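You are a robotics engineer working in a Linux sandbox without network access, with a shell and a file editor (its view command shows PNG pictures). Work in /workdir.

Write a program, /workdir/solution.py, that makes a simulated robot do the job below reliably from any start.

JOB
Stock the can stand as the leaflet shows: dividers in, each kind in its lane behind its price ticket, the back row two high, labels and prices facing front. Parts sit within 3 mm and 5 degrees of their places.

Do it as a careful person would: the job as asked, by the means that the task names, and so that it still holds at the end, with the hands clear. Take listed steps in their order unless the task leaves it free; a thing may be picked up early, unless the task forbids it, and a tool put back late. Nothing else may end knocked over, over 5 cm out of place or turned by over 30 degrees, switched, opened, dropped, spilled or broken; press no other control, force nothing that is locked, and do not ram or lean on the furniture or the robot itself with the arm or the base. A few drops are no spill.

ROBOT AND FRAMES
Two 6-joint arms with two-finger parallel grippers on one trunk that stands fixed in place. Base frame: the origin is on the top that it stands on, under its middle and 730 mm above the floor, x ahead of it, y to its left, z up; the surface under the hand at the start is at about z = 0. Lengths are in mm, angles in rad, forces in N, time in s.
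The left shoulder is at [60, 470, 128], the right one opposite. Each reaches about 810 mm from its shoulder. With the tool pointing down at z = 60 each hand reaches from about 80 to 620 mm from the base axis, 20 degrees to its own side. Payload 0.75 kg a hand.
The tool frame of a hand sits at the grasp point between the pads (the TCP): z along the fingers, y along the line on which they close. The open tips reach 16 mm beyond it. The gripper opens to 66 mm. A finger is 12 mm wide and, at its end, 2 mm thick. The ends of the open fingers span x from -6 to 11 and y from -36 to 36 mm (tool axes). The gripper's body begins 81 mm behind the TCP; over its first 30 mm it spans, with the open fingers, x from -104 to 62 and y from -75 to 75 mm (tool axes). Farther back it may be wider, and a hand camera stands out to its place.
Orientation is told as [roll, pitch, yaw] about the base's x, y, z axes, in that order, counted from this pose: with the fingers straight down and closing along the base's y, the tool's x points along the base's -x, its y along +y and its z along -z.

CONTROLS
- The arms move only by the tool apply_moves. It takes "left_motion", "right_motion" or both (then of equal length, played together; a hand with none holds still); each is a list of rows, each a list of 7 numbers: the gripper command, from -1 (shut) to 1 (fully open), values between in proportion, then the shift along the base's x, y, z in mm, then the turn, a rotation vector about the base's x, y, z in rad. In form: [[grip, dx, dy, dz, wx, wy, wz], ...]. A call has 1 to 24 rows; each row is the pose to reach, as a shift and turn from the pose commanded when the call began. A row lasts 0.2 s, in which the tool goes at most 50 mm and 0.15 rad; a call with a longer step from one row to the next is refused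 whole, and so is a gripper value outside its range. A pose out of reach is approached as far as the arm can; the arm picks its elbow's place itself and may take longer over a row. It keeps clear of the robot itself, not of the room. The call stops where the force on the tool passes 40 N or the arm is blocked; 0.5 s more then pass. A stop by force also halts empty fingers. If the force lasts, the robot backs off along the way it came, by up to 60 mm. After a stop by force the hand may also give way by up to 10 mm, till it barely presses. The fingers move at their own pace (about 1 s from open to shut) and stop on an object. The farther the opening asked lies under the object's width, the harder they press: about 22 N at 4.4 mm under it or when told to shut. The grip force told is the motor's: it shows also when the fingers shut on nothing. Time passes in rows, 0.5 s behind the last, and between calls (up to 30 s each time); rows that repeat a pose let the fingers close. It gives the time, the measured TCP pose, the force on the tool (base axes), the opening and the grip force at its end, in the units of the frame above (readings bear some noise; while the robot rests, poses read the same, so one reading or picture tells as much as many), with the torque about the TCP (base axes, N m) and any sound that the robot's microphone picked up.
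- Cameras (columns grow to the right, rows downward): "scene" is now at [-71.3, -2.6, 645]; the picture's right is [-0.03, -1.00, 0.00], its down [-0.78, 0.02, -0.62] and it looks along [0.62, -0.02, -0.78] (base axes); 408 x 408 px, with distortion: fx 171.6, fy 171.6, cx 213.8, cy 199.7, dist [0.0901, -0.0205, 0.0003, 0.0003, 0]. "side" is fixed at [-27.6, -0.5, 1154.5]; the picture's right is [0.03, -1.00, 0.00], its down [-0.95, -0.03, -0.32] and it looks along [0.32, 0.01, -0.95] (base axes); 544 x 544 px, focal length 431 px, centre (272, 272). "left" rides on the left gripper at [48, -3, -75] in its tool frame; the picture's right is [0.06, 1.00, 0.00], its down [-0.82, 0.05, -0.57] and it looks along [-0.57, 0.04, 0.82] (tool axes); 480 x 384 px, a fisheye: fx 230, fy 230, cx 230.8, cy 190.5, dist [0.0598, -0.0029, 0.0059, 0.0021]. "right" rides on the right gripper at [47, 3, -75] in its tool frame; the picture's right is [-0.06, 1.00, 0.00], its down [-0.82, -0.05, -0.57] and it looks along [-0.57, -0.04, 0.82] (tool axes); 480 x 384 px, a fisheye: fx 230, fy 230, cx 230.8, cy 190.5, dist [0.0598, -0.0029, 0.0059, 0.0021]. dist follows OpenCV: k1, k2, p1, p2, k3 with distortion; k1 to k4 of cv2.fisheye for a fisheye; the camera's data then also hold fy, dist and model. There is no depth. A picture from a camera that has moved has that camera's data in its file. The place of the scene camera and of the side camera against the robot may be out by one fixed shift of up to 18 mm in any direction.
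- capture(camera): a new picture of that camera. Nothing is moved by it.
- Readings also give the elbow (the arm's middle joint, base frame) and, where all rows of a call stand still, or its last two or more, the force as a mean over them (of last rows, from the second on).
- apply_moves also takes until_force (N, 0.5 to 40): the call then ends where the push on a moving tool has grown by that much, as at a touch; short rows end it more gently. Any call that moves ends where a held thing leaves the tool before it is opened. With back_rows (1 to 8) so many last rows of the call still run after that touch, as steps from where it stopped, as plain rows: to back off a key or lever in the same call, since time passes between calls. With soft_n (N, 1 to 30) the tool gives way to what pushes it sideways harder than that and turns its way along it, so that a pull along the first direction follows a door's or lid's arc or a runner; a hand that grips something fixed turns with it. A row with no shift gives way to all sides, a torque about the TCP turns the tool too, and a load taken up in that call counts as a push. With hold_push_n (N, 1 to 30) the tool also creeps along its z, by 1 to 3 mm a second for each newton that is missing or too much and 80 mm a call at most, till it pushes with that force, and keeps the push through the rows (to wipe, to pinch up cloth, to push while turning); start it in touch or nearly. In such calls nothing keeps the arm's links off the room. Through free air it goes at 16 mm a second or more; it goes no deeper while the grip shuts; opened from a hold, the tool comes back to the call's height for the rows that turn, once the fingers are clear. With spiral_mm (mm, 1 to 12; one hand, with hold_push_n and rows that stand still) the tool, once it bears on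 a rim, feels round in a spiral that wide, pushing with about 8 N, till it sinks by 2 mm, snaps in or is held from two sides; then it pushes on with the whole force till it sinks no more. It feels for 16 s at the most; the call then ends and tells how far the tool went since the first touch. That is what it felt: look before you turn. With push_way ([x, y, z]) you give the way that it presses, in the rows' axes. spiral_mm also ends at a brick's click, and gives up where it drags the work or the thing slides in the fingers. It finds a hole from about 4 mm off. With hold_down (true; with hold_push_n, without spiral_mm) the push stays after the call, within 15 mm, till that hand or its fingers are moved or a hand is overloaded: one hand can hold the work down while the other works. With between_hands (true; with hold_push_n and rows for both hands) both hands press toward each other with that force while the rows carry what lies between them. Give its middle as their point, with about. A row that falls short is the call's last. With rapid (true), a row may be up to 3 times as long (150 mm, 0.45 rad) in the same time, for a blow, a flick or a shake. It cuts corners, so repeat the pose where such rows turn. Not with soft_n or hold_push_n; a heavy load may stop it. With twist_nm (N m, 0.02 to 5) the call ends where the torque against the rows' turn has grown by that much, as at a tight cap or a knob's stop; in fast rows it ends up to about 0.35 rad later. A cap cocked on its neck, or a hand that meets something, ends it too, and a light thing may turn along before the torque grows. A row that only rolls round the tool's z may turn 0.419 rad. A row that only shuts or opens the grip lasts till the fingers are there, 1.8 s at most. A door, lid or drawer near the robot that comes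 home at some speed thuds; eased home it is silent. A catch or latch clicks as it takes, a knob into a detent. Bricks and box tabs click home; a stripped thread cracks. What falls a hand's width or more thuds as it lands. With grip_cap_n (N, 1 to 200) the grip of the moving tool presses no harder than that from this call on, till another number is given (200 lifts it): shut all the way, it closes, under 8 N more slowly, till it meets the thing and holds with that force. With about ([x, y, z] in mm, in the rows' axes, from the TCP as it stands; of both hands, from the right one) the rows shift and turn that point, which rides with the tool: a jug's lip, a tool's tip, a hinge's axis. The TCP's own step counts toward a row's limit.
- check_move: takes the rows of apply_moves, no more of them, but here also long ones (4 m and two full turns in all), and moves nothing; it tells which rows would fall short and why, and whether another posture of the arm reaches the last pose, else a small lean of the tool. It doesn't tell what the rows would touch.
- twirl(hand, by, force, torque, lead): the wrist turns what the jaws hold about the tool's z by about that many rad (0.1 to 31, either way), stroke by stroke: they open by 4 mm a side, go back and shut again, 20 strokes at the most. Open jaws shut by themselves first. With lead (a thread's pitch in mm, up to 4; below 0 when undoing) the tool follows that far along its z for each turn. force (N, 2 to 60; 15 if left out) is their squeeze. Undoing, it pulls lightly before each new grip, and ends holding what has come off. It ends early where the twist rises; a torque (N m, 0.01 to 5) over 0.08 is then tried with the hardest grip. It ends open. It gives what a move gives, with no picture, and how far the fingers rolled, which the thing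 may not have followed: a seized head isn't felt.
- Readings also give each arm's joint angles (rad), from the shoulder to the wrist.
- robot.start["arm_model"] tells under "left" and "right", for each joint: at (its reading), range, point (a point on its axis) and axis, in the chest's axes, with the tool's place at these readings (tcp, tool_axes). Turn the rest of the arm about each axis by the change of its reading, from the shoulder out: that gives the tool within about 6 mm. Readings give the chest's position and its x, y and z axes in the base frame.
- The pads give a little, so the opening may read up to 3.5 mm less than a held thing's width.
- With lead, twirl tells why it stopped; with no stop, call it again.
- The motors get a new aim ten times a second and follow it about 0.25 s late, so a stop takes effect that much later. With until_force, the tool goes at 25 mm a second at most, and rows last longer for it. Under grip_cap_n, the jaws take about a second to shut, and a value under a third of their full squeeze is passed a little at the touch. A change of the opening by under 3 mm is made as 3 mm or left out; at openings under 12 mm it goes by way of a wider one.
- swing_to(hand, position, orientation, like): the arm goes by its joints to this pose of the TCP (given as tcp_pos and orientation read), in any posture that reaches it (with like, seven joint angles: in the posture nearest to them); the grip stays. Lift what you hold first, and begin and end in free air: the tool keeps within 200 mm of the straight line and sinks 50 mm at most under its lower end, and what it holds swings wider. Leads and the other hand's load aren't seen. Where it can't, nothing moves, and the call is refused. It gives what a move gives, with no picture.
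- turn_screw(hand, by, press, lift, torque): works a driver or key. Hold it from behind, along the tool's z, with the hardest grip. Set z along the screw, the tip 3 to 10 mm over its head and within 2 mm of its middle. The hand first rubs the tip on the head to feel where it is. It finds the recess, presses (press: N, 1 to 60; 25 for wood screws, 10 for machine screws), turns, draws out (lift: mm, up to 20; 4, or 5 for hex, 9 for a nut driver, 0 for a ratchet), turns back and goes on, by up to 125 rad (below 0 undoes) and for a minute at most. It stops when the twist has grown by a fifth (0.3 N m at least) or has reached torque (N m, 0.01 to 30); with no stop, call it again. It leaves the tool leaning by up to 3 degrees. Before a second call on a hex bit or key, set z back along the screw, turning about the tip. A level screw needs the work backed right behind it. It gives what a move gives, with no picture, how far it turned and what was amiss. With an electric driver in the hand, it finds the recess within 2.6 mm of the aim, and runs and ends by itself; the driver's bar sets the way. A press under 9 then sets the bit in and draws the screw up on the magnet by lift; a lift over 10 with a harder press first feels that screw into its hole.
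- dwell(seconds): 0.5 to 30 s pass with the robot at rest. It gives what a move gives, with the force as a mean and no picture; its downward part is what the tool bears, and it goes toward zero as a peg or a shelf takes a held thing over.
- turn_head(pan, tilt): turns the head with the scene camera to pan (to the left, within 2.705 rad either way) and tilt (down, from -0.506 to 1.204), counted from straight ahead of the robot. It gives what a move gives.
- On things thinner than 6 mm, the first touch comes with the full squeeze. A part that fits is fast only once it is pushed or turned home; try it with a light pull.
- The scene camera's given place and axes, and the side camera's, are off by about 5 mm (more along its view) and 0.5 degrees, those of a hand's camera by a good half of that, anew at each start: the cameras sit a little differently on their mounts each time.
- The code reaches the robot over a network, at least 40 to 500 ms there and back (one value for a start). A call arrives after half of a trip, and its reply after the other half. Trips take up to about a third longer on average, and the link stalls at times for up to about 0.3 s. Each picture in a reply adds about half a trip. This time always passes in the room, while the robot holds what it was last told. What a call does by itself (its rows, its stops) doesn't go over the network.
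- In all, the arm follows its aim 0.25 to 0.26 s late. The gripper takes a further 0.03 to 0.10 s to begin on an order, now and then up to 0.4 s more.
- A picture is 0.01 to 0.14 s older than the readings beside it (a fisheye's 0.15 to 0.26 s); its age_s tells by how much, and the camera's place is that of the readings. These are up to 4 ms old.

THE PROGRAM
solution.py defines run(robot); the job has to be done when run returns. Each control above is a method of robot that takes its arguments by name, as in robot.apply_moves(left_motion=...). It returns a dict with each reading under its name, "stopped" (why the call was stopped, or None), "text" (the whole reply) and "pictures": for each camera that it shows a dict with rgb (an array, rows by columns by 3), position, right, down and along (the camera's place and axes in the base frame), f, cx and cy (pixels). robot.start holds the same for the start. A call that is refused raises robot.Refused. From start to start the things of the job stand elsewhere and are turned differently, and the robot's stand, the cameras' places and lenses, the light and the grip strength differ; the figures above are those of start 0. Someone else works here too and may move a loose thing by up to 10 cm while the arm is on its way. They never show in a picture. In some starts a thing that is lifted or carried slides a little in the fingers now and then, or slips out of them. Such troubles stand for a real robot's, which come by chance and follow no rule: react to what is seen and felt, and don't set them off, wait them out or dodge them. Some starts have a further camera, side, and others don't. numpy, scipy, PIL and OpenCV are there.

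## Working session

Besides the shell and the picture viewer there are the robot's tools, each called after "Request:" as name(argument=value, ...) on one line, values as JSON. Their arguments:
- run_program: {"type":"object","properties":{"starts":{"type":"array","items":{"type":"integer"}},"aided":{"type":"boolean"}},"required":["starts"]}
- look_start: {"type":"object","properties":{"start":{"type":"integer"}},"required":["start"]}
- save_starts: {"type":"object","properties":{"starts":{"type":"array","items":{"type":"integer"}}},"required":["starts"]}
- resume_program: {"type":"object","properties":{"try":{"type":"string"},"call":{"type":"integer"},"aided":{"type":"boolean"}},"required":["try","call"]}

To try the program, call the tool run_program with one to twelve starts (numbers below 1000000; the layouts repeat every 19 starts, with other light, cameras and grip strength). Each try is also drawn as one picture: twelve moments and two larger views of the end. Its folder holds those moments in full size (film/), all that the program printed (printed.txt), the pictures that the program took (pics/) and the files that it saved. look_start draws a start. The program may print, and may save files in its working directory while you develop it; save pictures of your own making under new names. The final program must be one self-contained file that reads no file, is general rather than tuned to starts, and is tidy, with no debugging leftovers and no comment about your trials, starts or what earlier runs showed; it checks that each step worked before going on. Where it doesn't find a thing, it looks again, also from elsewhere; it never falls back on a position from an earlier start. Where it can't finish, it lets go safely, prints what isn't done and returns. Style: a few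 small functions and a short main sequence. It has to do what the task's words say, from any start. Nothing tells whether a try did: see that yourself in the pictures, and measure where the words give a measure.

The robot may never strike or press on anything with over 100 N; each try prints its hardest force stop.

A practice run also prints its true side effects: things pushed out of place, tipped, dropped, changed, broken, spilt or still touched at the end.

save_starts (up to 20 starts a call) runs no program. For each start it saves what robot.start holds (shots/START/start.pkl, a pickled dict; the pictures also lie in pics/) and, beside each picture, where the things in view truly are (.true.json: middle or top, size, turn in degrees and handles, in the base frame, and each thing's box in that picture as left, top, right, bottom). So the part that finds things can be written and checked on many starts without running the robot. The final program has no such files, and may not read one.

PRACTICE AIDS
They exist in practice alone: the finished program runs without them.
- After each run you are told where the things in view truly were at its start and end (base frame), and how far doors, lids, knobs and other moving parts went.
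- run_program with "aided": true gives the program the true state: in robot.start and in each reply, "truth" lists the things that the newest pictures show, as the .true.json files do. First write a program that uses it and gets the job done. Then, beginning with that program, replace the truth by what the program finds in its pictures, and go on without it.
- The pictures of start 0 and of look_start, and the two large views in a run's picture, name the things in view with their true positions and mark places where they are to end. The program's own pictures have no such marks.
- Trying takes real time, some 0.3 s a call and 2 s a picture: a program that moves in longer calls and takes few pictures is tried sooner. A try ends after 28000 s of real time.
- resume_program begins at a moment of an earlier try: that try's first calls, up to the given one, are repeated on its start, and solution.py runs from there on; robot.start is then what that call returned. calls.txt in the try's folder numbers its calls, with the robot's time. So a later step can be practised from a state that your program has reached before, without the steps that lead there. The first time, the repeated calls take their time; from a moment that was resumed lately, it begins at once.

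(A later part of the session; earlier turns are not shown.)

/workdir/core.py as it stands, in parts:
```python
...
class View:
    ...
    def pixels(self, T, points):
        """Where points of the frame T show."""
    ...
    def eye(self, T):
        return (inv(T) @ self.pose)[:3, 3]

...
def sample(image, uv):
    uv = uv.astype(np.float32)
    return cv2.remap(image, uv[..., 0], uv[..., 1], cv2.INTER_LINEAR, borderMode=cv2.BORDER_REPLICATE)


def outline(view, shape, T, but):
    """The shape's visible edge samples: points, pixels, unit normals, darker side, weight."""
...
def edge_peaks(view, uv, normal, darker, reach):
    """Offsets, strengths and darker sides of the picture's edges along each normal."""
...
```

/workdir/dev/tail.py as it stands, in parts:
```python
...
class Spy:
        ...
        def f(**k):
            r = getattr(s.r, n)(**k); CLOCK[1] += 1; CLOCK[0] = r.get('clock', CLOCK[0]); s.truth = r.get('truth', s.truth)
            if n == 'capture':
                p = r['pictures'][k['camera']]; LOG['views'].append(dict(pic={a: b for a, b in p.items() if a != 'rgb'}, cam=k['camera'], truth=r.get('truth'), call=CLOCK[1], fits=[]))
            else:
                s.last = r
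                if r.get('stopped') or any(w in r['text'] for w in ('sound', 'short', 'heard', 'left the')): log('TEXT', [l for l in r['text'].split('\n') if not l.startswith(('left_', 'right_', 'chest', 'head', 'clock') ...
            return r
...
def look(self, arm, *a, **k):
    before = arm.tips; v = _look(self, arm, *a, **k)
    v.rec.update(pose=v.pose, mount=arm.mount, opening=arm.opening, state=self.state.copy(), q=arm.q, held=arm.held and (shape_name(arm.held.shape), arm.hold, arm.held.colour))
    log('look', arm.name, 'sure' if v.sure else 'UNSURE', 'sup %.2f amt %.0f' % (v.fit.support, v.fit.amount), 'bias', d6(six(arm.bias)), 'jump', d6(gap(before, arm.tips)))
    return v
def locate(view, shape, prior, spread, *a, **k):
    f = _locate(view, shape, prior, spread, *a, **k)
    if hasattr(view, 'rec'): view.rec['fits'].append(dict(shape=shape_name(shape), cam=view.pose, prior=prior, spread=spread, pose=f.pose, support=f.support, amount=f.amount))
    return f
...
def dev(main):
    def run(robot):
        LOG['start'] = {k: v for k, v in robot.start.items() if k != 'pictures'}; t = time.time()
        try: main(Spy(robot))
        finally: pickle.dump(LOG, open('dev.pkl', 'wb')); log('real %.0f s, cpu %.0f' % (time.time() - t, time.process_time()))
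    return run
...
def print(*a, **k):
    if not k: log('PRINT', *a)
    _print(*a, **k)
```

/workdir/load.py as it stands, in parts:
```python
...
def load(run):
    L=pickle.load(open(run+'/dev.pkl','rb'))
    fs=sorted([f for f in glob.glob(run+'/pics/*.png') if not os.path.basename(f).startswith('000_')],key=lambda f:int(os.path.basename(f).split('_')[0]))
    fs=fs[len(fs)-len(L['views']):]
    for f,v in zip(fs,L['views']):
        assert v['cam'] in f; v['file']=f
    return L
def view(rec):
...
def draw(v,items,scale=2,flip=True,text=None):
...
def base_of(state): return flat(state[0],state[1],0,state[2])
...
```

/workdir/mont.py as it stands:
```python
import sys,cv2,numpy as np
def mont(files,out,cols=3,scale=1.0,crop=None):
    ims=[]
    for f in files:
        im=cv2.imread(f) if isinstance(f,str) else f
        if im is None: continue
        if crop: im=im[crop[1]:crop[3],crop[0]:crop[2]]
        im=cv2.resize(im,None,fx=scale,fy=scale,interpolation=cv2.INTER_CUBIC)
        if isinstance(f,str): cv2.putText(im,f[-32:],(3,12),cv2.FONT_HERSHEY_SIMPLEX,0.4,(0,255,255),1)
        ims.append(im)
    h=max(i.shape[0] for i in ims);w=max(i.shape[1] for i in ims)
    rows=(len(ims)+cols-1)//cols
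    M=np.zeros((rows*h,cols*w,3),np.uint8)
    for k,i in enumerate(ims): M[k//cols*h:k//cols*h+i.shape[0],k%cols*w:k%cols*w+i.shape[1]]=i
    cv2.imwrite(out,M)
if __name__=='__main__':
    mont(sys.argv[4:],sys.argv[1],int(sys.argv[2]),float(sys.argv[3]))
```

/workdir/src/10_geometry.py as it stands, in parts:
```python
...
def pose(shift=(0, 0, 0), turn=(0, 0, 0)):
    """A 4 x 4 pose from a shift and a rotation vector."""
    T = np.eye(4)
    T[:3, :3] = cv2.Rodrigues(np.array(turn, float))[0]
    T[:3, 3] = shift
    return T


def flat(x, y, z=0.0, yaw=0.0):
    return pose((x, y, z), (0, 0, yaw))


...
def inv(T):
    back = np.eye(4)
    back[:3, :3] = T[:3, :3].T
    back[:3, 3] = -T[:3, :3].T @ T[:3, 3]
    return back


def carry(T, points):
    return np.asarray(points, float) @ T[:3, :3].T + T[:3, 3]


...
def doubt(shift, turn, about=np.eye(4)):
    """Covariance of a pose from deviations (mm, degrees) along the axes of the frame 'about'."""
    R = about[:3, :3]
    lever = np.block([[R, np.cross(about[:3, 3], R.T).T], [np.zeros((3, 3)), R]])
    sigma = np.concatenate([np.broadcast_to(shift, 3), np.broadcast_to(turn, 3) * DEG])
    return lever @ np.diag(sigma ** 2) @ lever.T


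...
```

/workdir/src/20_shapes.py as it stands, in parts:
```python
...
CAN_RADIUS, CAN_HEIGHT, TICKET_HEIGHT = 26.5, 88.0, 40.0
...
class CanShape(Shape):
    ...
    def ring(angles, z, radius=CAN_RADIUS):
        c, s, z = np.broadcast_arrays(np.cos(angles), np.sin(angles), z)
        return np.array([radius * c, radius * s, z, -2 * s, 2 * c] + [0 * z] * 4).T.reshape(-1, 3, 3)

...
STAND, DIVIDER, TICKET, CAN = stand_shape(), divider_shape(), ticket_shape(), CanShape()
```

```bash
cd /workdir && ./lg 015_start7 373 470 "look" 175
```

```text
[373] wiggle [3. 0.] did [-1.1 1. -4.8 -0.1 0.4 0.1] at [8.9 -101.6 20.6 -0.7 0.9 0.1] Fz 2.8
[373] ENTER green ticket True
[374] wiggle [0. 2.] did [-0.1 0. -1.5 0.1 -0.1 -0.1] at [8.8 -101.6 19.1 -0.6 0.8 -0. ] Fz 1.0
[375] dip 9.1 did [0.2 -0.1 -4.5 -0.4 0.2 -0. ] at [8.9 -101.6 14.6 -1. 1. -0.1] Fz 4.2
[376] hold sup 0.80 amt 45 op 1.9 step [-0.1 0. 0.5 -0. 0.5 0.1] pose [9.2 -101.8 13.9 -1.4 1.1 0. ] TRUE [306. -182. 36.] yaw 0 tilt 3 z 15.0
[376] LET_GO
[378] glide right [7.7 -104.1 68.4] miss [2.1 0.4 -0.2 0.3 -0.6 0.1] op 19.9 F [-1.2, -0.2, -5.3]
[380] glide right [-17.2 -123.8 88.8] miss [0.5 0.3 3.6 -0.3 -0.8 -0.3] op 66.0 F [5.1, 6.8, 1.0]
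[381] sight green ticket True sup 0.58 amt 56 tint [40 60] pose [8.9 -102.8 13.2 -0.7 1.1 0.4] step [-0.3 -1. -0.7 0.8 -0. 0.4] TRUE [306. -182. 34.] yaw 0 tilt 0 z 14.0
[381] ===== blue can
[381] PLAN blue can left head -45 tilt 28 from [146.5 370.9 4.2 -45. ] to [131.4 102.3 52.9 0. ]
[382] glide right [-51.2 -281.3 260. ] miss [0.7 2.2 0.3 0.1 -0.1 -0.2] op 66.0 F [0.3, 1.2, -4.5]
[383] glide left [146.1 430.7 114.2] miss [-4.1 1.5 -6.4 -0.2 1.6 -0.1] op 65.7 F [-9.6, -0.9, -2.3]
[384] sight blue can True sup 0.61 amt 44 tint [32 41] pose [146. 369.3 3.9 0.3 -0.2 -45. ] step [-0.5 -1.5 -0.2 -0. 0. -0. ] TRUE [442. 290. 48.] yaw -44 tilt 0 z 4.0
[384] label -13 match 0.99
[384] PLAN blue can left head -30 tilt 28 from [-27.4 438.5 5.1 37. ] to [131.4 102.3 52.9 0. ]
[385] glide left [-87.1 431. 115.1] miss [1. 0.8 9.1 1.8 -0. -0.2] op 65.7 F [-1.1, 0.3, 5.2]
[386] sight blue can True sup 0.67 amt 75 tint [62 72] pose [-27.5 438.4 4.6 0.2 -0.2 37. ] step [-0.1 -0.1 -0.5 0.1 0. 0. ] TRUE [269. 358. 48.] yaw 39 tilt 0 z 4.0
[386] label 1 match 0.84
[386] TAKE
[387] glide left [-27.5 438.4 104.6] miss [-2.1 2.4 -4.2 0.6 0.8 0.4] op 65.7 F [-5.5, 4.0, -2.4]
[388] sight blue can True sup 0.67 amt 102 tint [56 60] pose [-26.9 438.2 4.2 -0. -0.2 38. ] step [0.6 -0.1 -0.4 0.1 -0.2 -0. ] TRUE [269. 358. 48.] yaw 39 tilt 0 z 4.0
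[389] dip -3.3 did [0.9 -0.7 3.7 -0.7 -0.6 0.2] at [-28.5 439.6 103.8] Fz -3.1
[390] nudge [1.2 -1.3] did [2.4 -1.7 1.3 -0.4 -0.6 -0.8] at [-26.1 437.9 105.1] Fz -2.1
[391] glide left [-27.2 438.1 69.2] miss [0.4 -1.2 1.9 -0.2 -0.5 -0.1] op 65.7 F [0.4, -0.3, 5.5]
[392] dip 3.1 did [-1.2 0.7 -3.7 0.8 0.9 -0.4] at [-28. 437.6 67.4] Fz 2.3
[394] glide left [-27.7 438. 100.3] miss [-1.6 0.3 -3.6 0.4 0.3 0.2] op 52.3 F [1.6, -1.3, -8.2]
[395] hold sup 0.64 amt 113 op 52.3 step [-1.8 0.1 0.7 -0.1 -1.7 0. ] pose [-27. 439.3 33.3 0.7 -1.9 38.2] TRUE [267. 358. 77.] yaw 39 tilt 1 z 33.0
[395] PUT
[396] glide left [131. 102.5 185.8] miss [2. -1.3 -15.1 0.8 1.2 0.1] op 52.3 F [-9.0, 12.2, -6.8]
[397] hold sup 0.62 amt 113 op 52.3 step [-0.3 -0.1 1.1 0. -0.7 -0. ] pose [132.5 101.8 106.7 0.3 0.7 -0. ] TRUE [428. 22. 151.] yaw 1 tilt 3 z 105.0
[398] glide left [131.1 102.5 170.7] miss [1.2 -1.6 -1.3 0. 0.5 0.1] op 52.3 F [11.3, -13.9, 2.2]
[399] nudge [-0.5 1.3] did [-1.1 2.2 -0.2 0.1 -0.1 -0.3] at [131. 102.9 105.4 0.2 0.4 -0.2] Fz 0.4
[400] glide left [131.1 102.5 125.7] miss [-0.9 1.7 1.7 0.1 0.1 0.2] op 52.3 F [2.6, -4.2, 2.4]
[401] hold sup 0.66 amt 108 op 52.3 step [-0.1 -0.1 -0.1 0.1 -0.2 -0. ] pose [130.2 104.2 63.4 -0.1 -0.1 0.3] TRUE [425. 24. 107.] yaw 1 tilt 3 z 61.0
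[402] dip 4.4 did [-0.4 -1. -3.1 -0.1 -0.2 0. ] at [129.8 103.2 60.3 -0.2 -0.2 0.3] Fz 2.6
[403] nudge [1.4 -0.8] did [2.1 -1.3 0.2 -0.1 -0.4 -0.5] at [131.9 101.9 60.5 -0.2 -0.6 -0.1] Fz 0.1
[404] dip 10.6 did [-0.3 0.3 -5.8 0.5 0.2 -0.2] at [131.6 102.2 54.7 0.3 -0.5 -0.4] Fz 4.2
[405] dip 6.8 did [0.2 -0.2 0. -0. -0. -0. ] at [131.8 101.9 54.7 0.3 -0.5 -0.4] Fz 7.1
[405] LET_GO
[407] glide left [131. 101.7 157. ] miss [0.1 -1. 0.2 0.1 0.1 0.1] op 66.0 F [0.6, -1.1, -4.5]
[408] glide left [79.4 132. 164.7] miss [1.3 0.9 6.4 -0.2 -0.3 -0.2] op 66.0 F [7.1, -10.9, 2.8]
[409] sight blue can True sup 0.60 amt 60 tint [62 72] pose [130.7 103. 53.2 0.2 -0.6 -0.4] step [-1.1 1.1 -1.5 -0.1 -0.1 -0. ] TRUE [424. 24. 97.] yaw -1 tilt 0 z 53.0
[409] label -1 match 0.81
[409] ===== yellow can
[409] PLAN yellow can right head 30 tilt 28 from [-41.8 -343.7 5.4 55. ] to [131.4 34.1 52.9 0. ]
[410] glide left [-46.7 438.7 260. ] miss [2.2 -0.6 9.7 -0.8 -1.1 0.4] op 66.0 F [5.4, -4.7, 5.0]
[411] glide right [-47.2 -403.2 115.4] miss [-1. 0.4 3.9 1.1 0.4 0. ] op 66.0 F [-0.6, 0.4, 4.0]
[412] sight yellow can True sup 0.76 amt 51 tint [58 59] pose [-43. -344.4 4.9 -0.3 0. 55. ] step [-1.3 -0.7 -0.5 -0. 0. -0. ] 
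[412] label -89 match 0.70
[412] PLAN yellow can right head 30 tilt 28 from [-41.3 -427.1 4.8 33. ] to [131.4 34.1 52.9 0. ]
[413] glide right [-68.5 -480.4 114.8] miss [-1.4 0.7 -1.2 0.4 0.5 -0. ] op 66.0 F [-1.3, 3.3, -0.8]
[414] sight yellow can True sup 0.60 amt 78 tint [72 72] pose [-42.2 -425.9 5. -0.2 -0.1 33. ] step [-1. 1.2 0.2 0. -0.2 0. ] TRUE [255. -505. 48.] yaw 34 tilt 0 z 4.0
[414] label 1 match 0.49
[414] TAKE
[415] glide right [-42.2 -425.9 105. ] miss [1.3 -0.5 0.7 -0.3 -0.2 0.3] op 66.0 F [4.5, -6.1, 1.3]
[416] sight yellow can True sup 0.79 amt 100 tint [60 60] pose [-42. -426.4 5.1 0.1 -0.3 33. ] step [0.2 -0.5 0.1 0.2 -0.3 -0. ] TRUE [255. -505. 48.] yaw 34 tilt 0 z 4.0
[417] glide right [-42.3 -426.5 70.1] miss [-0.2 0.1 0.7 -0.2 0.1 -0.3] op 66.0 F [-0.4, -0.3, 4.4]
[419] glide right [-42.9 -426.7 102.6] miss [-2.1 0.6 -2.2 0.4 0.2 0.2] op 52.0 F [1.0, 1.1, -7.9]
[420] hold sup 0.63 amt 114 op 52.0 step [-1.1 -0. 1.3 -0. -2.2 0. ] pose [-44. -423.6 35.3 2.5 -1.5 33. ] TRUE [253. -505. 78.] yaw 34 tilt 0 z 34.0
[420] PUT
[421] glide right [131.8 34.4 188.1] miss [3. -1.5 -15.5 -2.9 1. 0.3] op 52.0 F [-7.8, -10.3, -6.5]
[422] hold sup 0.61 amt 114 op 52.0 step [0.2 -0.3 0. 0.1 0.1 -0.1] pose [132.9 29.2 107.6 -3. 1.1 0.3] TRUE [429. -49. 152.] yaw 2 tilt 6 z 104.0
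[423] glide right [131.8 34.5 172.2] miss [0.6 1.9 -1.8 -0.3 0.2 -0.3] op 52.0 F [8.6, 12.5, 1.7]
[424] nudge [-0.3 -1.4] did [-0.5 -0.6 0.4 -0.2 -0. 0.4] at [131.3 35.1 105.5 -0.4 0.2 0.1] Fz -1.7
[425] glide right [131.8 34.5 127.2] miss [-0.5 -2.5 -0.3 -0.2 -0.1 -0.3] op 52.0 F [2.6, 5.2, 1.3]
[426] hold sup 0.66 amt 106 op 52.0 step [0.3 -0.1 -0.1 0. 0.3 -0. ] pose [131. 31. 61.4 -0.3 0.2 -0.4] TRUE [426. -49. 106.] yaw 1 tilt 3 z 60.0
[427] dip 2.8 did [-1.1 -0.4 -2.9 -0. 0.4 -0. ] at [129.8 30.6 58.5 -0.3 0.6 -0.4] Fz -0.1
[428] nudge [1.4 3. ] did [-0.2 0.2 -0.1 -0. -0. 0.4] at [129.7 30.7 58.4 -0.4 0.6 -0. ] Fz -3.4
[429] nudge [1.5 2.9] did [2.7 3.3 1.2 0.7 -0.6 0.1] at [132.4 34.1 59.6 0.3 -0. 0. ] Fz -0.4
[430] nudge [-0.8 0. ] did [-1. 0.7 -0.2 0.2 0.2 -0.1] at [131.4 34.7 59.5 0.5 0.2 -0.1] Fz -1.5
[431] dip 9.6 did [-0.5 0.1 -5.6 -0.2 0.2 0.1] at [130.9 34.8 53.9 0.4 0.4 0. ] Fz 2.4
[431] LET_GO
[433] glide right [131.8 34.8 156.1] miss [2.5 1.8 4.3 0.3 -0.4 -0. ] op 66.0 F [-0.4, -0.4, -5.0]
[434] glide right [79.5 4.4 163.8] miss [-0.8 0.4 5.6 0.5 -0.2 0.2] op 66.0 F [5.8, 9.3, 2.3]
[435] sight yellow can True sup 0.78 amt 54 tint [60 72] pose [128.8 33.3 53.3 0.3 0.4 0. ] step [-2.1 -1.4 -0.6 -0.1 -0.1 0. ] TRUE [425. -47. 97.] yaw 1 tilt 0 z 53.0
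[435] label 141 match 0.40
[435] PLAN yellow can right head 45 tilt 28 from [128.8 33.3 53.3 0. ] to [131.4 34.1 52.9 0. ]
[436] glide right [86.4 -9.1 163.3] miss [0. 0.1 0. 0.4 0.4 0.2] op 66.0 F [5.8, 7.8, 0.0]
[437] sight yellow can True sup 0.70 amt 56 tint [61 67] pose [128.6 32.4 53.5 -0. -0. 0. ] step [-0.2 -1. 0.2 -0. -0. 0. ] TRUE [425. -47. 97.] yaw 1 tilt 0 z 53.0
[437] label 2 match 0.37
[437] TAKE
[438] glide right [128.6 32.4 153.5] miss [-0.2 -1.5 -4.2 -0.1 -0.1 -0.1] op 66.0 F [-6.8, -8.5, -3.0]
[439] sight yellow can True sup 0.67 amt 84 tint [50 60] pose [128.4 32. 54. -0.1 -0. 0. ] step [-0.2 -0.4 0.5 -0.1 -0. 0. ] TRUE [425. -47. 97.] yaw 1 tilt 0 z 53.0
[440] dip -3.3 did [0.6 -0.4 2.5 -0.4 -0.2 0. ] at [129.1 29.9 152.3] Fz -4.2
[441] nudge [-0.6 1.9] did [-0.4 2.2 2.1 0.8 0.2 -0. ] at [128.7 32. 154.4] Fz -3.6
[442] glide right [128.4 32.1 119. ] miss [-1.5 -0.3 1.2 0.3 -0. 0. ] op 66.0 F [1.6, 0.9, 4.0]
[443] nudge [1.2 0.2] did [1.5 -0.2 -1.7 -0.2 -0.5 -0. ] at [128.4 31.6 118.4] Fz 4.0
[445] glide right [128. 31.9 178.2] miss [-0.4 3. -5.1 -0.2 0.9 0.3] op 52.0 F [0.5, 0.3, -7.6]
[446] hold sup 0.65 amt 113 op 52.0 step [-3. 0.2 2.2 -0.1 -2.8 0. ] pose [129.8 37.5 108.3 1.6 -1.3 0.3] TRUE [424. -44. 152.] yaw 1 tilt 1 z 108.0
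[446] PUT
[447] glide right [130.9 33.4 187.7] miss [0.6 -0.5 2.6 0.4 -0.4 -0.1] op 52.0 F [-8.8, -9.4, -5.6]
[448] hold sup 0.65 amt 112 op 52.0 step [-0.1 0.1 0.2 -0. -0.1 0. ] pose [133.2 34.2 125.4 0.5 -0.5 -0.2] TRUE [428. -47. 169.] yaw 1 tilt 2 z 124.0
[449] glide right [130.8 33.4 171.9] miss [-0.8 -0.4 1.2 0. 0.1 0.1] op 52.0 F [1.5, 1.0, 3.1]
[450] glide right [130.8 33.4 126.9] miss [-1.2 -1.2 0.6 0. 0.1 0.1] op 52.0 F [1.5, 1.8, 2.0]
[451] hold sup 0.64 amt 98 op 52.0 step [0.9 0.1 -0.8 -0.1 0.8 0. ] pose [129.9 31.5 63. -0.5 0.6 -0. ] TRUE [426. -48. 106.] yaw 1 tilt 3 z 61.0
[452] dip 4.1 did [-0.9 -0.6 -4.6 -0.4 0.3 0.1] at [129. 30.9 58.4 -0.9 0.9 0. ] Fz 0.5
[453] nudge [2.1 2.7] did [2.6 -0.1 -0.6 -0.2 -0.5 -0.1] at [131.6 30.8 57.7 -1.1 0.4 -0. ] Fz -0.3
[454] nudge [-0.1 2.8] did [-0.9 4.2 -0.2 1. 0.3 -0.1] at [130.7 35. 57.6 -0.1 0.7 -0.1] Fz -1.5
[455] nudge [0.6 -0.7] did [1.7 -1.6 -0. -0.4 -0.5 0.1] at [132.4 33.4 57.5 -0.5 0.2 -0. ] Fz -0.4
[456] nudge [-0.8 0.6] did [-0.4 0.5 -0.2 0.2 0.1 0. ] at [132. 33.9 57.4 -0.3 0.3 0. ] Fz -2.4
[457] dip 7.5 did [-0.4 0.7 -3. -0.1 0.3 0. ] at [131.6 34.5 54.3 -0.4 0.6 0.1] Fz 0.6
[457] LET_GO
[459] glide right [131.9 34.5 156.7] miss [1.2 3.6 3.7 0.5 0.2 -0. ] op 66.0 F [-0.1, 0.4, -4.2]
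[460] glide right [90. -7.5 164.3] miss [1. -0.8 4.4 0.5 -0.5 -0.1] op 66.0 F [6.4, 8.7, 1.9]
[461] sight yellow can True sup 0.71 amt 57 tint [60 67] pose [129.1 31.8 53.8 -0.5 0.5 0.1] step [-2.5 -2.8 -0.5 -0.1 -0.1 0. ] TRUE [426. -47. 97.] yaw 0 tilt 0 z 53.0
[461] label 1 match 0.38
[461] PLAN yellow can right head 45 tilt 28 from [129.1 31.8 53.8 0.1] to [131.4 34.1 52.9 0. ]
[462] glide right [86.8 -10.7 163.8] miss [0.9 -0.6 0.6 0.2 -0.1 -0.1] op 66.0 F [7.3, 8.3, 1.7]
[463] sight yellow can True sup 0.73 amt 56 tint [60 67] pose [129.2 31.7 54.1 -0. -0. 0.1] step [0. -0.1 0.2 -0. -0. -0. ] TRUE [426. -47. 97.] yaw 0 tilt 0 z 53.0
[463] label -76 match 0.40
[463] TAKE
[464] glide right [129.2 31.7 154.1] miss [-2.1 0. -3.9 -0.2 0. 0.1] op 66.0 F [-7.7, -8.8, -3.5]
[465] sight yellow can True sup 0.68 amt 87 tint [50 60] pose [129.3 31.7 54.4 -0.1 -0. 0.1] step [0.2 0. 0.3 -0.1 -0. -0. ] TRUE [426. -47. 97.] yaw 0 tilt 0 z 53.0
[466] dip -2.9 did [0.3 0.7 4.1 -0. 0. 0. ] at [127.6 32. 154.8] Fz -5.1
[467] glide right [129.3 31.8 119.4] miss [-0.6 -1.2 0.1 -0.1 -0.1 0.1] op 66.0 F [0.3, 1.2, 4.0]
[468] nudge [0.5 1. ] did [0.1 0.4 -1.1 0.3 -0. -0.2] at [128.9 31.1 118.4] Fz 4.1
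[470] glide right [129.8 31.5 178.4] miss [1.2 0.9 -6.1 -0.3 0.5 0.1] op 52.0 F [0.5, 1.4, -7.6]
```

```bash
cd /workdir && cat > t20.py <<'E'
from load import *
from mont import mont
import sys
L=load('runs/015_start7'); ims=[]
for r in L['views']:
    if r['call'] in (416,420,426,435):
        v=view(r); f=r['fits'][-1]
        it=[(CAN,f['pose'],(255,0,255)),(CAN,f['prior'],(0,255,255))]
        im=draw(v,it,2)[:,160:800].copy(); cv2.putText(im,str(r['call']),(3,14),0,0.5,(0,255,255)); ims.append(im)
mont(ims,'v/a.png',2)
E
python3 t20.py
```

```text
(no output)
```

View /workdir/v/a.png

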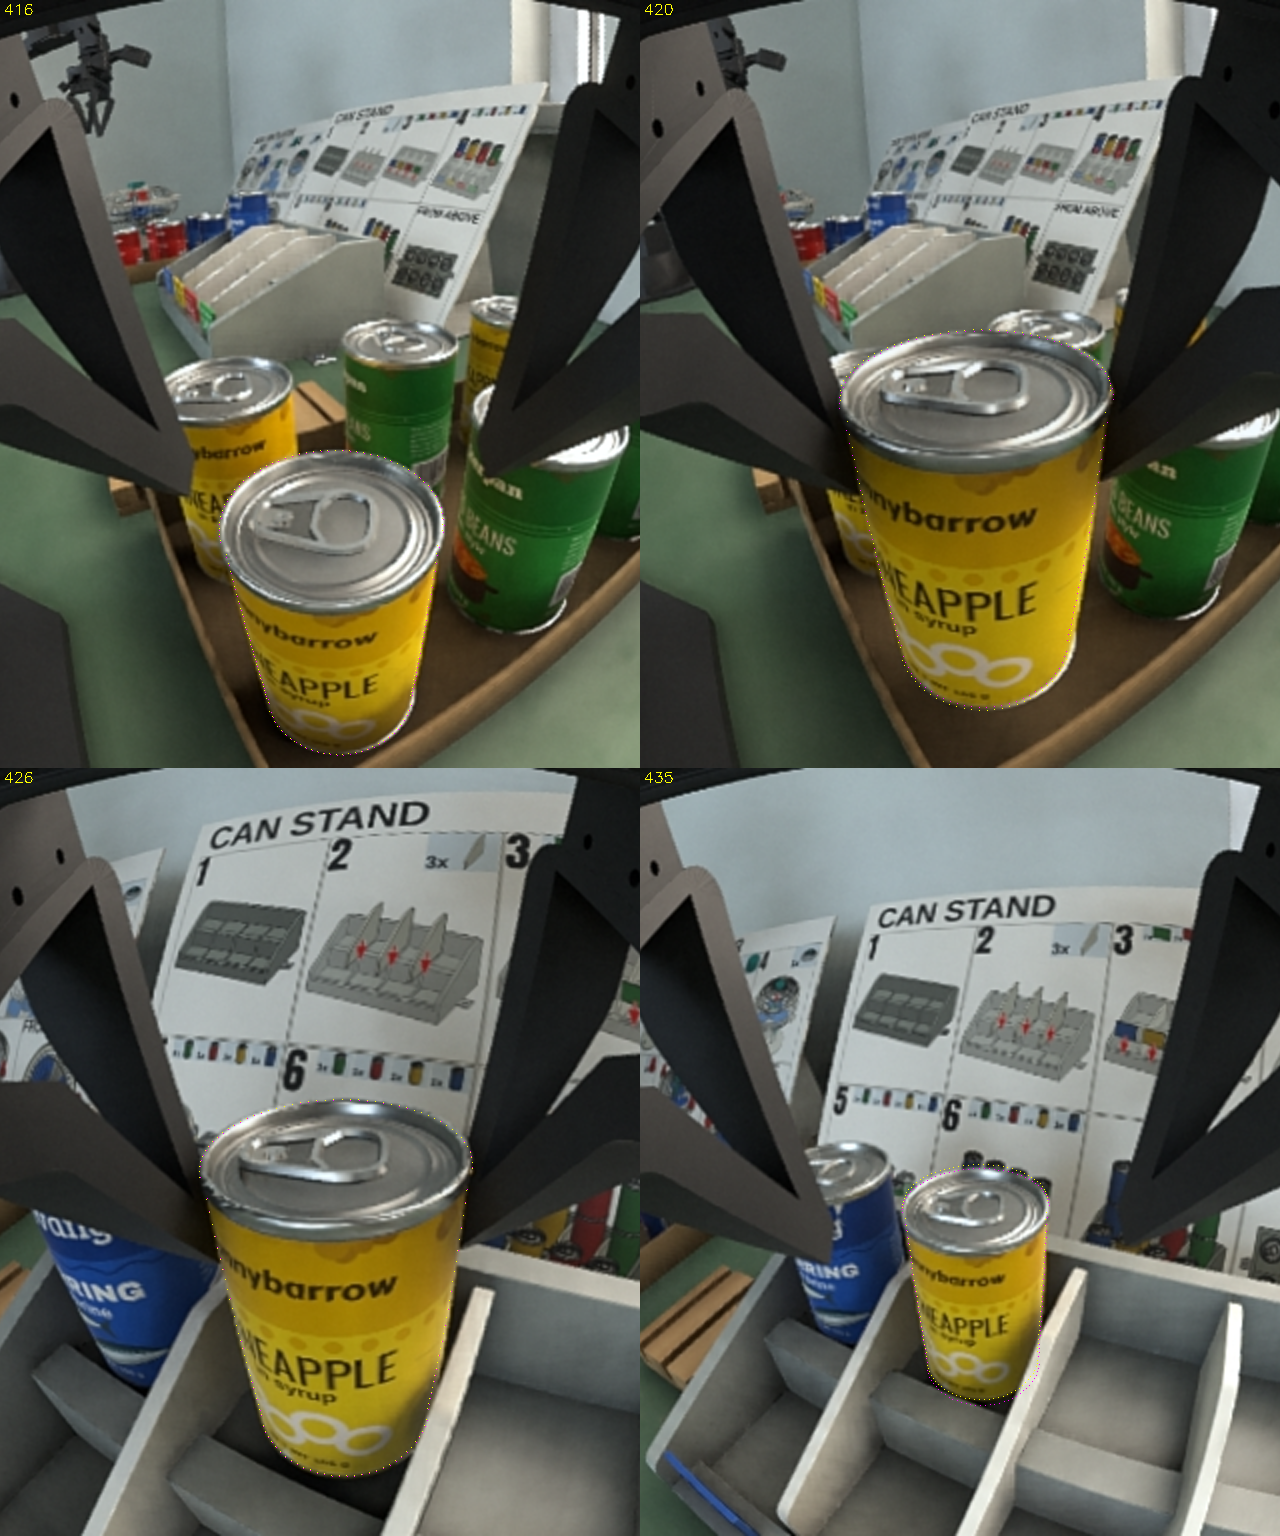

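```bash
cd /workdir && cat > t21.py <<'E'
from load import *
from mont import mont
L=load('runs/015_start7'); ims=[]
for r in L['views']:
    if r['call'] in (386,388,416,439):
        v=view(r); f=r['fits'][-1]; T=f['pose']; e=v.eye(T); a0=np.arctan2(e[1],e[0])
        A,Z=np.meshgrid(a0+np.linspace(-1.4,1.4,420),np.arange(94,-6,-0.2))
        P=np.stack([26*np.cos(A),26*np.sin(A),Z],-1)
        im=sample(v.rgb[...,::-1].copy(),v.pixels(T,P))
        for z in (0,4,84,88): im[int((94-z)*5),::6]=(255,0,255)
        ims.append(im)
mont(ims,'v/a.png',4)
E
python3 t21.py; python3 - <<'E'
import pickle
L=pickle.load(open('/workdir/runs/015_start7/dev.pkl','rb'))
for t in L['views'][-1]['truth'][:16]:
    if 'can' in t['name']: print(t); break
E
```

```text
{'name': 'herring can', 'centre': [423.0, 24.0, 97.0], 'size': [53.0, 53.0, 88.0], 'yaw': -93.0, 'tilt': 0, 'foot_top_z': [53.0, 141.0]}
```

View /workdir/v/a.png

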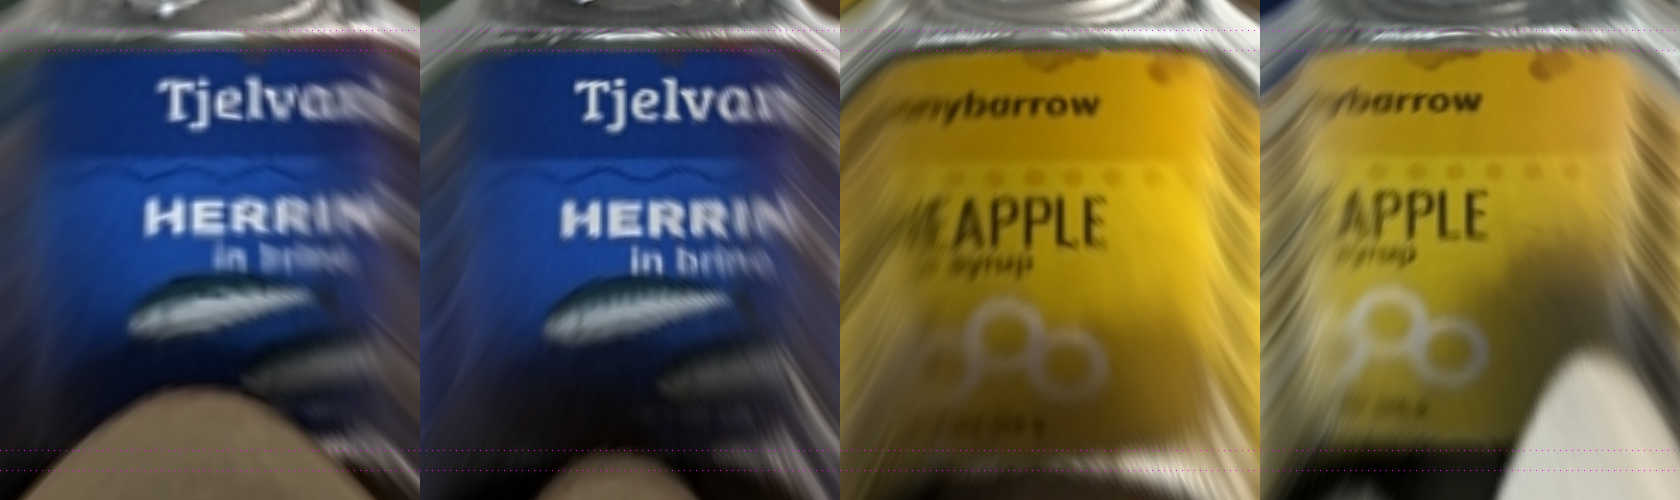

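```bash
cd /workdir && cat > t22.py <<'E'
from load import *
import sys
from scipy.optimize import minimize
class Can2(CanShape):
    P=dict(rr=26.5,zt=87.5,rb=26.0,zl=83.5,zb=4.5,rl=26.0)
    def groups(s,eye):
        p=s.P; facing=np.arctan2(eye[1],eye[0]); half=np.arccos(min(1.0,CAN_RADIUS/np.hypot(eye[0],eye[1])))
        turns=np.linspace(-np.pi,np.pi,80,endpoint=False); front=np.abs(turns)<half-0.15
        g=dict(bottom=s.ring(facing+turns[front],p['zb'],p['rl']),label=s.ring(facing+turns[front],p['zl'],p['rl']),
               far=s.ring(facing+turns[np.abs(turns)>2.3],p['zt'],p['rr']),rimside=s.ring(facing+turns[(np.abs(turns)>half)&(np.abs(turns)<=2.3)],p['zt'],p['rr']))
        a=[s.ring(facing+side,np.arange(7,80,3.0),p['rb']) for side in (-half,half)]; g['side']=np.concatenate(a); g['side'][:,1]=(0,0,3)
        return g
    only=None
    def edges(s,eye):
        g=s.groups(eye); return g[s.only] if s.only else np.concatenate(list(g.values()))
C=Can2()
rows=[]
for run in sys.argv[1:]:
  L=load(run); B=base_of(L['state'])
  for r in L['views']:
    f=r['fits'][-1] if r['fits'] else None
    if not f or f['shape']!='CAN' or len(r['fits'])>2 or not r['truth']: continue
    v=view(r); c=carry(f['pose'],(0,0,44))
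    d,t=min(((np.linalg.norm(carry(B,t['centre'])-c),t) for t in r['truth']),key=lambda x:x[0])
    if d>10: continue
    held=r['held'] is not None
    v.around=[a for a in v.around if np.linalg.norm(a[2][:3,3]-f['pose'][:3,3])>10]; v.in_hand=v.in_hand[:1]
    if held:
        T=f['pose']; sp=doubt((1.5,.25,2),(0.15,2.5,0.15),inv(r['held'][1]))
    else:
        T=flat(*f['pose'][:2,3],t['foot_top_z'][0]); sp=doubt((3,3,0.3),(0.1,0.1,0.05))
    g=locate(v,C,T,sp); g=locate(v,C,g.pose if held else T,sp); out=[]
    for k in 'bottom','label','far','rimside','side':
        C.only=k; pts,uv,n,dk,w=outline(v,C,g.pose,None); C.only=None
        if len(pts)<4: out.append(np.nan); continue
        off,st,gl=edge_peaks(v,uv,n,dk,3); m=st*np.exp(-.5*(off/1.5)**2); o=(m*off).sum(1)/(m.sum(1)+1e-9)
        e=np.array([0,0,1.]) if k in('bottom','label','far') else pts*(1,1,0)/26
        fl=((v.pixels(g.pose,pts+e)-uv)*n).sum(1); ww=m.sum(1)
        out.append((ww*o*fl).sum()/((ww*fl*fl).sum()+1e-9))
    tilt=np.degrees(np.arccos(g.pose[2,2])); tilt0=np.degrees(np.arccos(f['pose'][2,2]))
    print(r['call'],t['name'][:4],'H' if held else 'r','sup %.2f'%g.support,'res',np.array(out),'err',carry(g.pose,(0,0,44))-carry(B,t['centre']),'old',c-carry(B,t['centre']),'tilt %.1f old %.1f true %d'%(tilt,tilt0,t['tilt']))
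E
OMP_NUM_THREADS=1 python3 t22.py runs/015_start7
```

```text
384 herr r sup 0.65 res [ nan  0.1  0.1 -0.3 -0.1] err [ 1.   2.1 -0.1] old [ 1.3  2.5 -0.1] tilt 0.0 old 0.3 true 0
386 herr r sup 0.50 res [ 0.1  0.4 -0.2 -0.2  0.1] err [ 2.6  3.1 -0. ] old [0.6 2.7 0.6] tilt 0.0 old 0.3 true 0
388 herr r sup 0.71 res [-1.   0.2  0.1 -0.1  0.1] err [0.9 2.7 0.2] old [1.1 2.7 0.2] tilt 0.1 old 0.2 true 0
395 herr H sup 0.78 res [-0.3 -0.1 -0.  -0.1 -0. ] err [0.8 2.6 0.8] old [2.  2.9 0.3] tilt 1.0 old 2.0 true 1
397 herr H sup 0.67 res [ 0.2 -0.1  0.  -0.  -0.1] err [3.  3.3 0.6] old [ 3.8  2.8 -0.3] tilt 4.1 old 0.8 true 3
401 herr H sup 0.74 res [-0.4 -0.1 -0.1 -0.   0. ] err [3.  4.  1.3] old [3.9 3.5 0.4] tilt 3.3 old 0.1 true 3
409 herr r sup 0.58 res [-1.1  0.2 -0.3 -0.  -0. ] err [3.9 2.6 0.1] old [5.  2.1 0.2] tilt 0.0 old 0.6 true 0
414 pine r sup 0.63 res [ 0.1  0.4 -0.   0.4  0.1] err [3.7 2.1 0.1] old [3.8 1.6 1. ] tilt 0.0 old 0.2 true 0
416 pine r sup 0.72 res [-1.   0.3  0.2  0.1  0.2] err [3.9 1.1 0.5] old [3.9 1.  1.1] tilt 0.0 old 0.3 true 0
420 pine H sup 0.72 res [-0.2  0.  -0.  -0.   0.1] err [3.5 0.8 1.8] old [3.7 1.7 1.3] tilt 0.4 old 2.8 true 0
422 pine H sup 0.71 res [-0.3  0.  -0.1 -0.   0.2] err [3.2 3.3 0.1] old [ 3.8  3.7 -0.5] tilt 5.5 old 3.1 true 6
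426 pine H sup 0.74 res [-0.3  0.   0.  -0.   0.2] err [ 3.4  2.9 -0.2] old [ 4.2  3.5 -0.6] tilt 3.2 old 0.4 true 3
435 pine r sup 0.76 res [-0.7  0.1  0.  -0.2  0.2] err [3.3 3.3 0. ] old [3.2 3.4 0.3] tilt 0.0 old 0.5 true 0
437 pine r sup 0.75 res [-0.8  0.2 -0.1 -0.   0.2] err [3.3 3.3 0.1] old [2.7 2.6 0.5] tilt 0.0 old 0.0 true 0
439 pine r sup 0.74 res [-1.6  0.  -0.   0.1  0.3] err [3.  3.  0.2] old [2.4 2.3 1. ] tilt 0.0 old 0.1 true 0
446 pine H sup 0.73 res [-0.3 -0.  -0.  -0.1  0.2] err [3.2 2.8 0.9] old [3.9 3.5 0.3] tilt 0.6 old 2.1 true 1
448 pine H sup 0.69 res [-0.3  0.  -0.1 -0.   0.1] err [3.1 3.3 1.2] old [3.8 4.  0.4] tilt 2.0 old 0.7 true 2
451 pine H sup 0.77 res [-0.5 -0.   0.1 -0.1  0.1] err [2.7 2.5 1.5] old [3.4 3.1 1. ] tilt 3.2 old 0.8 true 3
461 pine r sup 0.77 res [-1.1  0.2 -0.1  0.1  0.2] err [3.5 3.3 0.1] old [2.6 2.4 0.8] tilt 0.0 old 0.7 true 0
463 pine r sup 0.75 res [-0.8  0.2 -0.1  0.2  0.2] err [3.5 3.3 0.1] old [2.2 1.9 1.1] tilt 0.0 old 0.0 true 0
465 pine r sup 0.77 res [-1.5  0.1 -0.   0.1  0.3] err [3.2 3.  0.1] old [2.4 2.  1.4] tilt 0.0 old 0.1 true 0
471 pine H sup 0.72 res [-0.3  0.  -0.1 -0.1  0.1] err [2.9 3.4 1.3] old [3.5 4.1 0.8] tilt 0.6 old 2.3 true 1
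473 pine H sup 0.69 res [-0.3  0.  -0.1 -0.1  0.1] err [3.4 2.8 0.8] old [ 4.   3.6 -0. ] tilt 2.3 old 0.5 true 2
476 pine H sup 0.77 res [-0.2 -0.  -0.  -0.1  0. ] err [2.5 2.5 1.1] old [3.2 3.4 0.5] tilt 3.1 old 0.6 true 3
485 pine r sup 0.79 res [-1.1  0.2 -0.   0.1  0.1] err [3.6 2.9 0.1] old [1.9 1.3 1.6] tilt 0.0 old 0.5 true 0
487 pine r sup 0.75 res [-0.9  0.2 -0.2  0.   0.1] err [3.5 3.1 0.1] old [1.5 1.  1.6] tilt 0.0 old 0.1 true 0
489 pine r sup 0.76 res [-1.5  0.   0.1  0.1  0.2] err [3.3 2.6 0.3] old [2.4 1.5 1.7] tilt 0.0 old 0.1 true 0
497 pine H sup 0.72 res [-0.3  0.  -0.1  0.   0.1] err [3.5 2.9 1. ] old [4.1 3.6 0.5] tilt 0.4 old 2.3 true 1
499 pine H sup 0.70 res [-0.3  0.  -0.1  0.   0.1] err [2.8 2.7 0.8] old [3.4 3.5 0. ] tilt 2.0 old 0.7 true 2
503 pine H sup 0.76 res [-0.3 -0.   0.  -0.   0. ] err [2.6 2.8 1.3] old [3.3 3.6 0.8] tilt 3.0 old 0.4 true 3
514 pine r sup 0.77 res [-1.   0.2 -0.1  0.1  0.2] err [3.2 3.2 0.1] old [1.8 1.8 1.3] tilt 0.0 old 0.4 true 0
```

```bash
cd /workdir && cat > t20.py <<'E'
from load import *
from mont import mont
import sys
ims=[]
for run,calls in ('runs/015_start1',(242,246,269,273,286,298)),('runs/015_start14',range(340,380)):
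  L=load(run)
  for r in L['views']:
    if r['call'] in calls and r.get('held') and len(ims)<9:
        v=view(r)
        im=draw(v,[],3)[330:1050,660:840].copy(); cv2.putText(im,str(r['call']),(3,14),0,0.5,(0,255,255)); ims.append(im)
mont(ims,'v/a.png',9)
E
python3 t20.py
```

```text
(no output)
```

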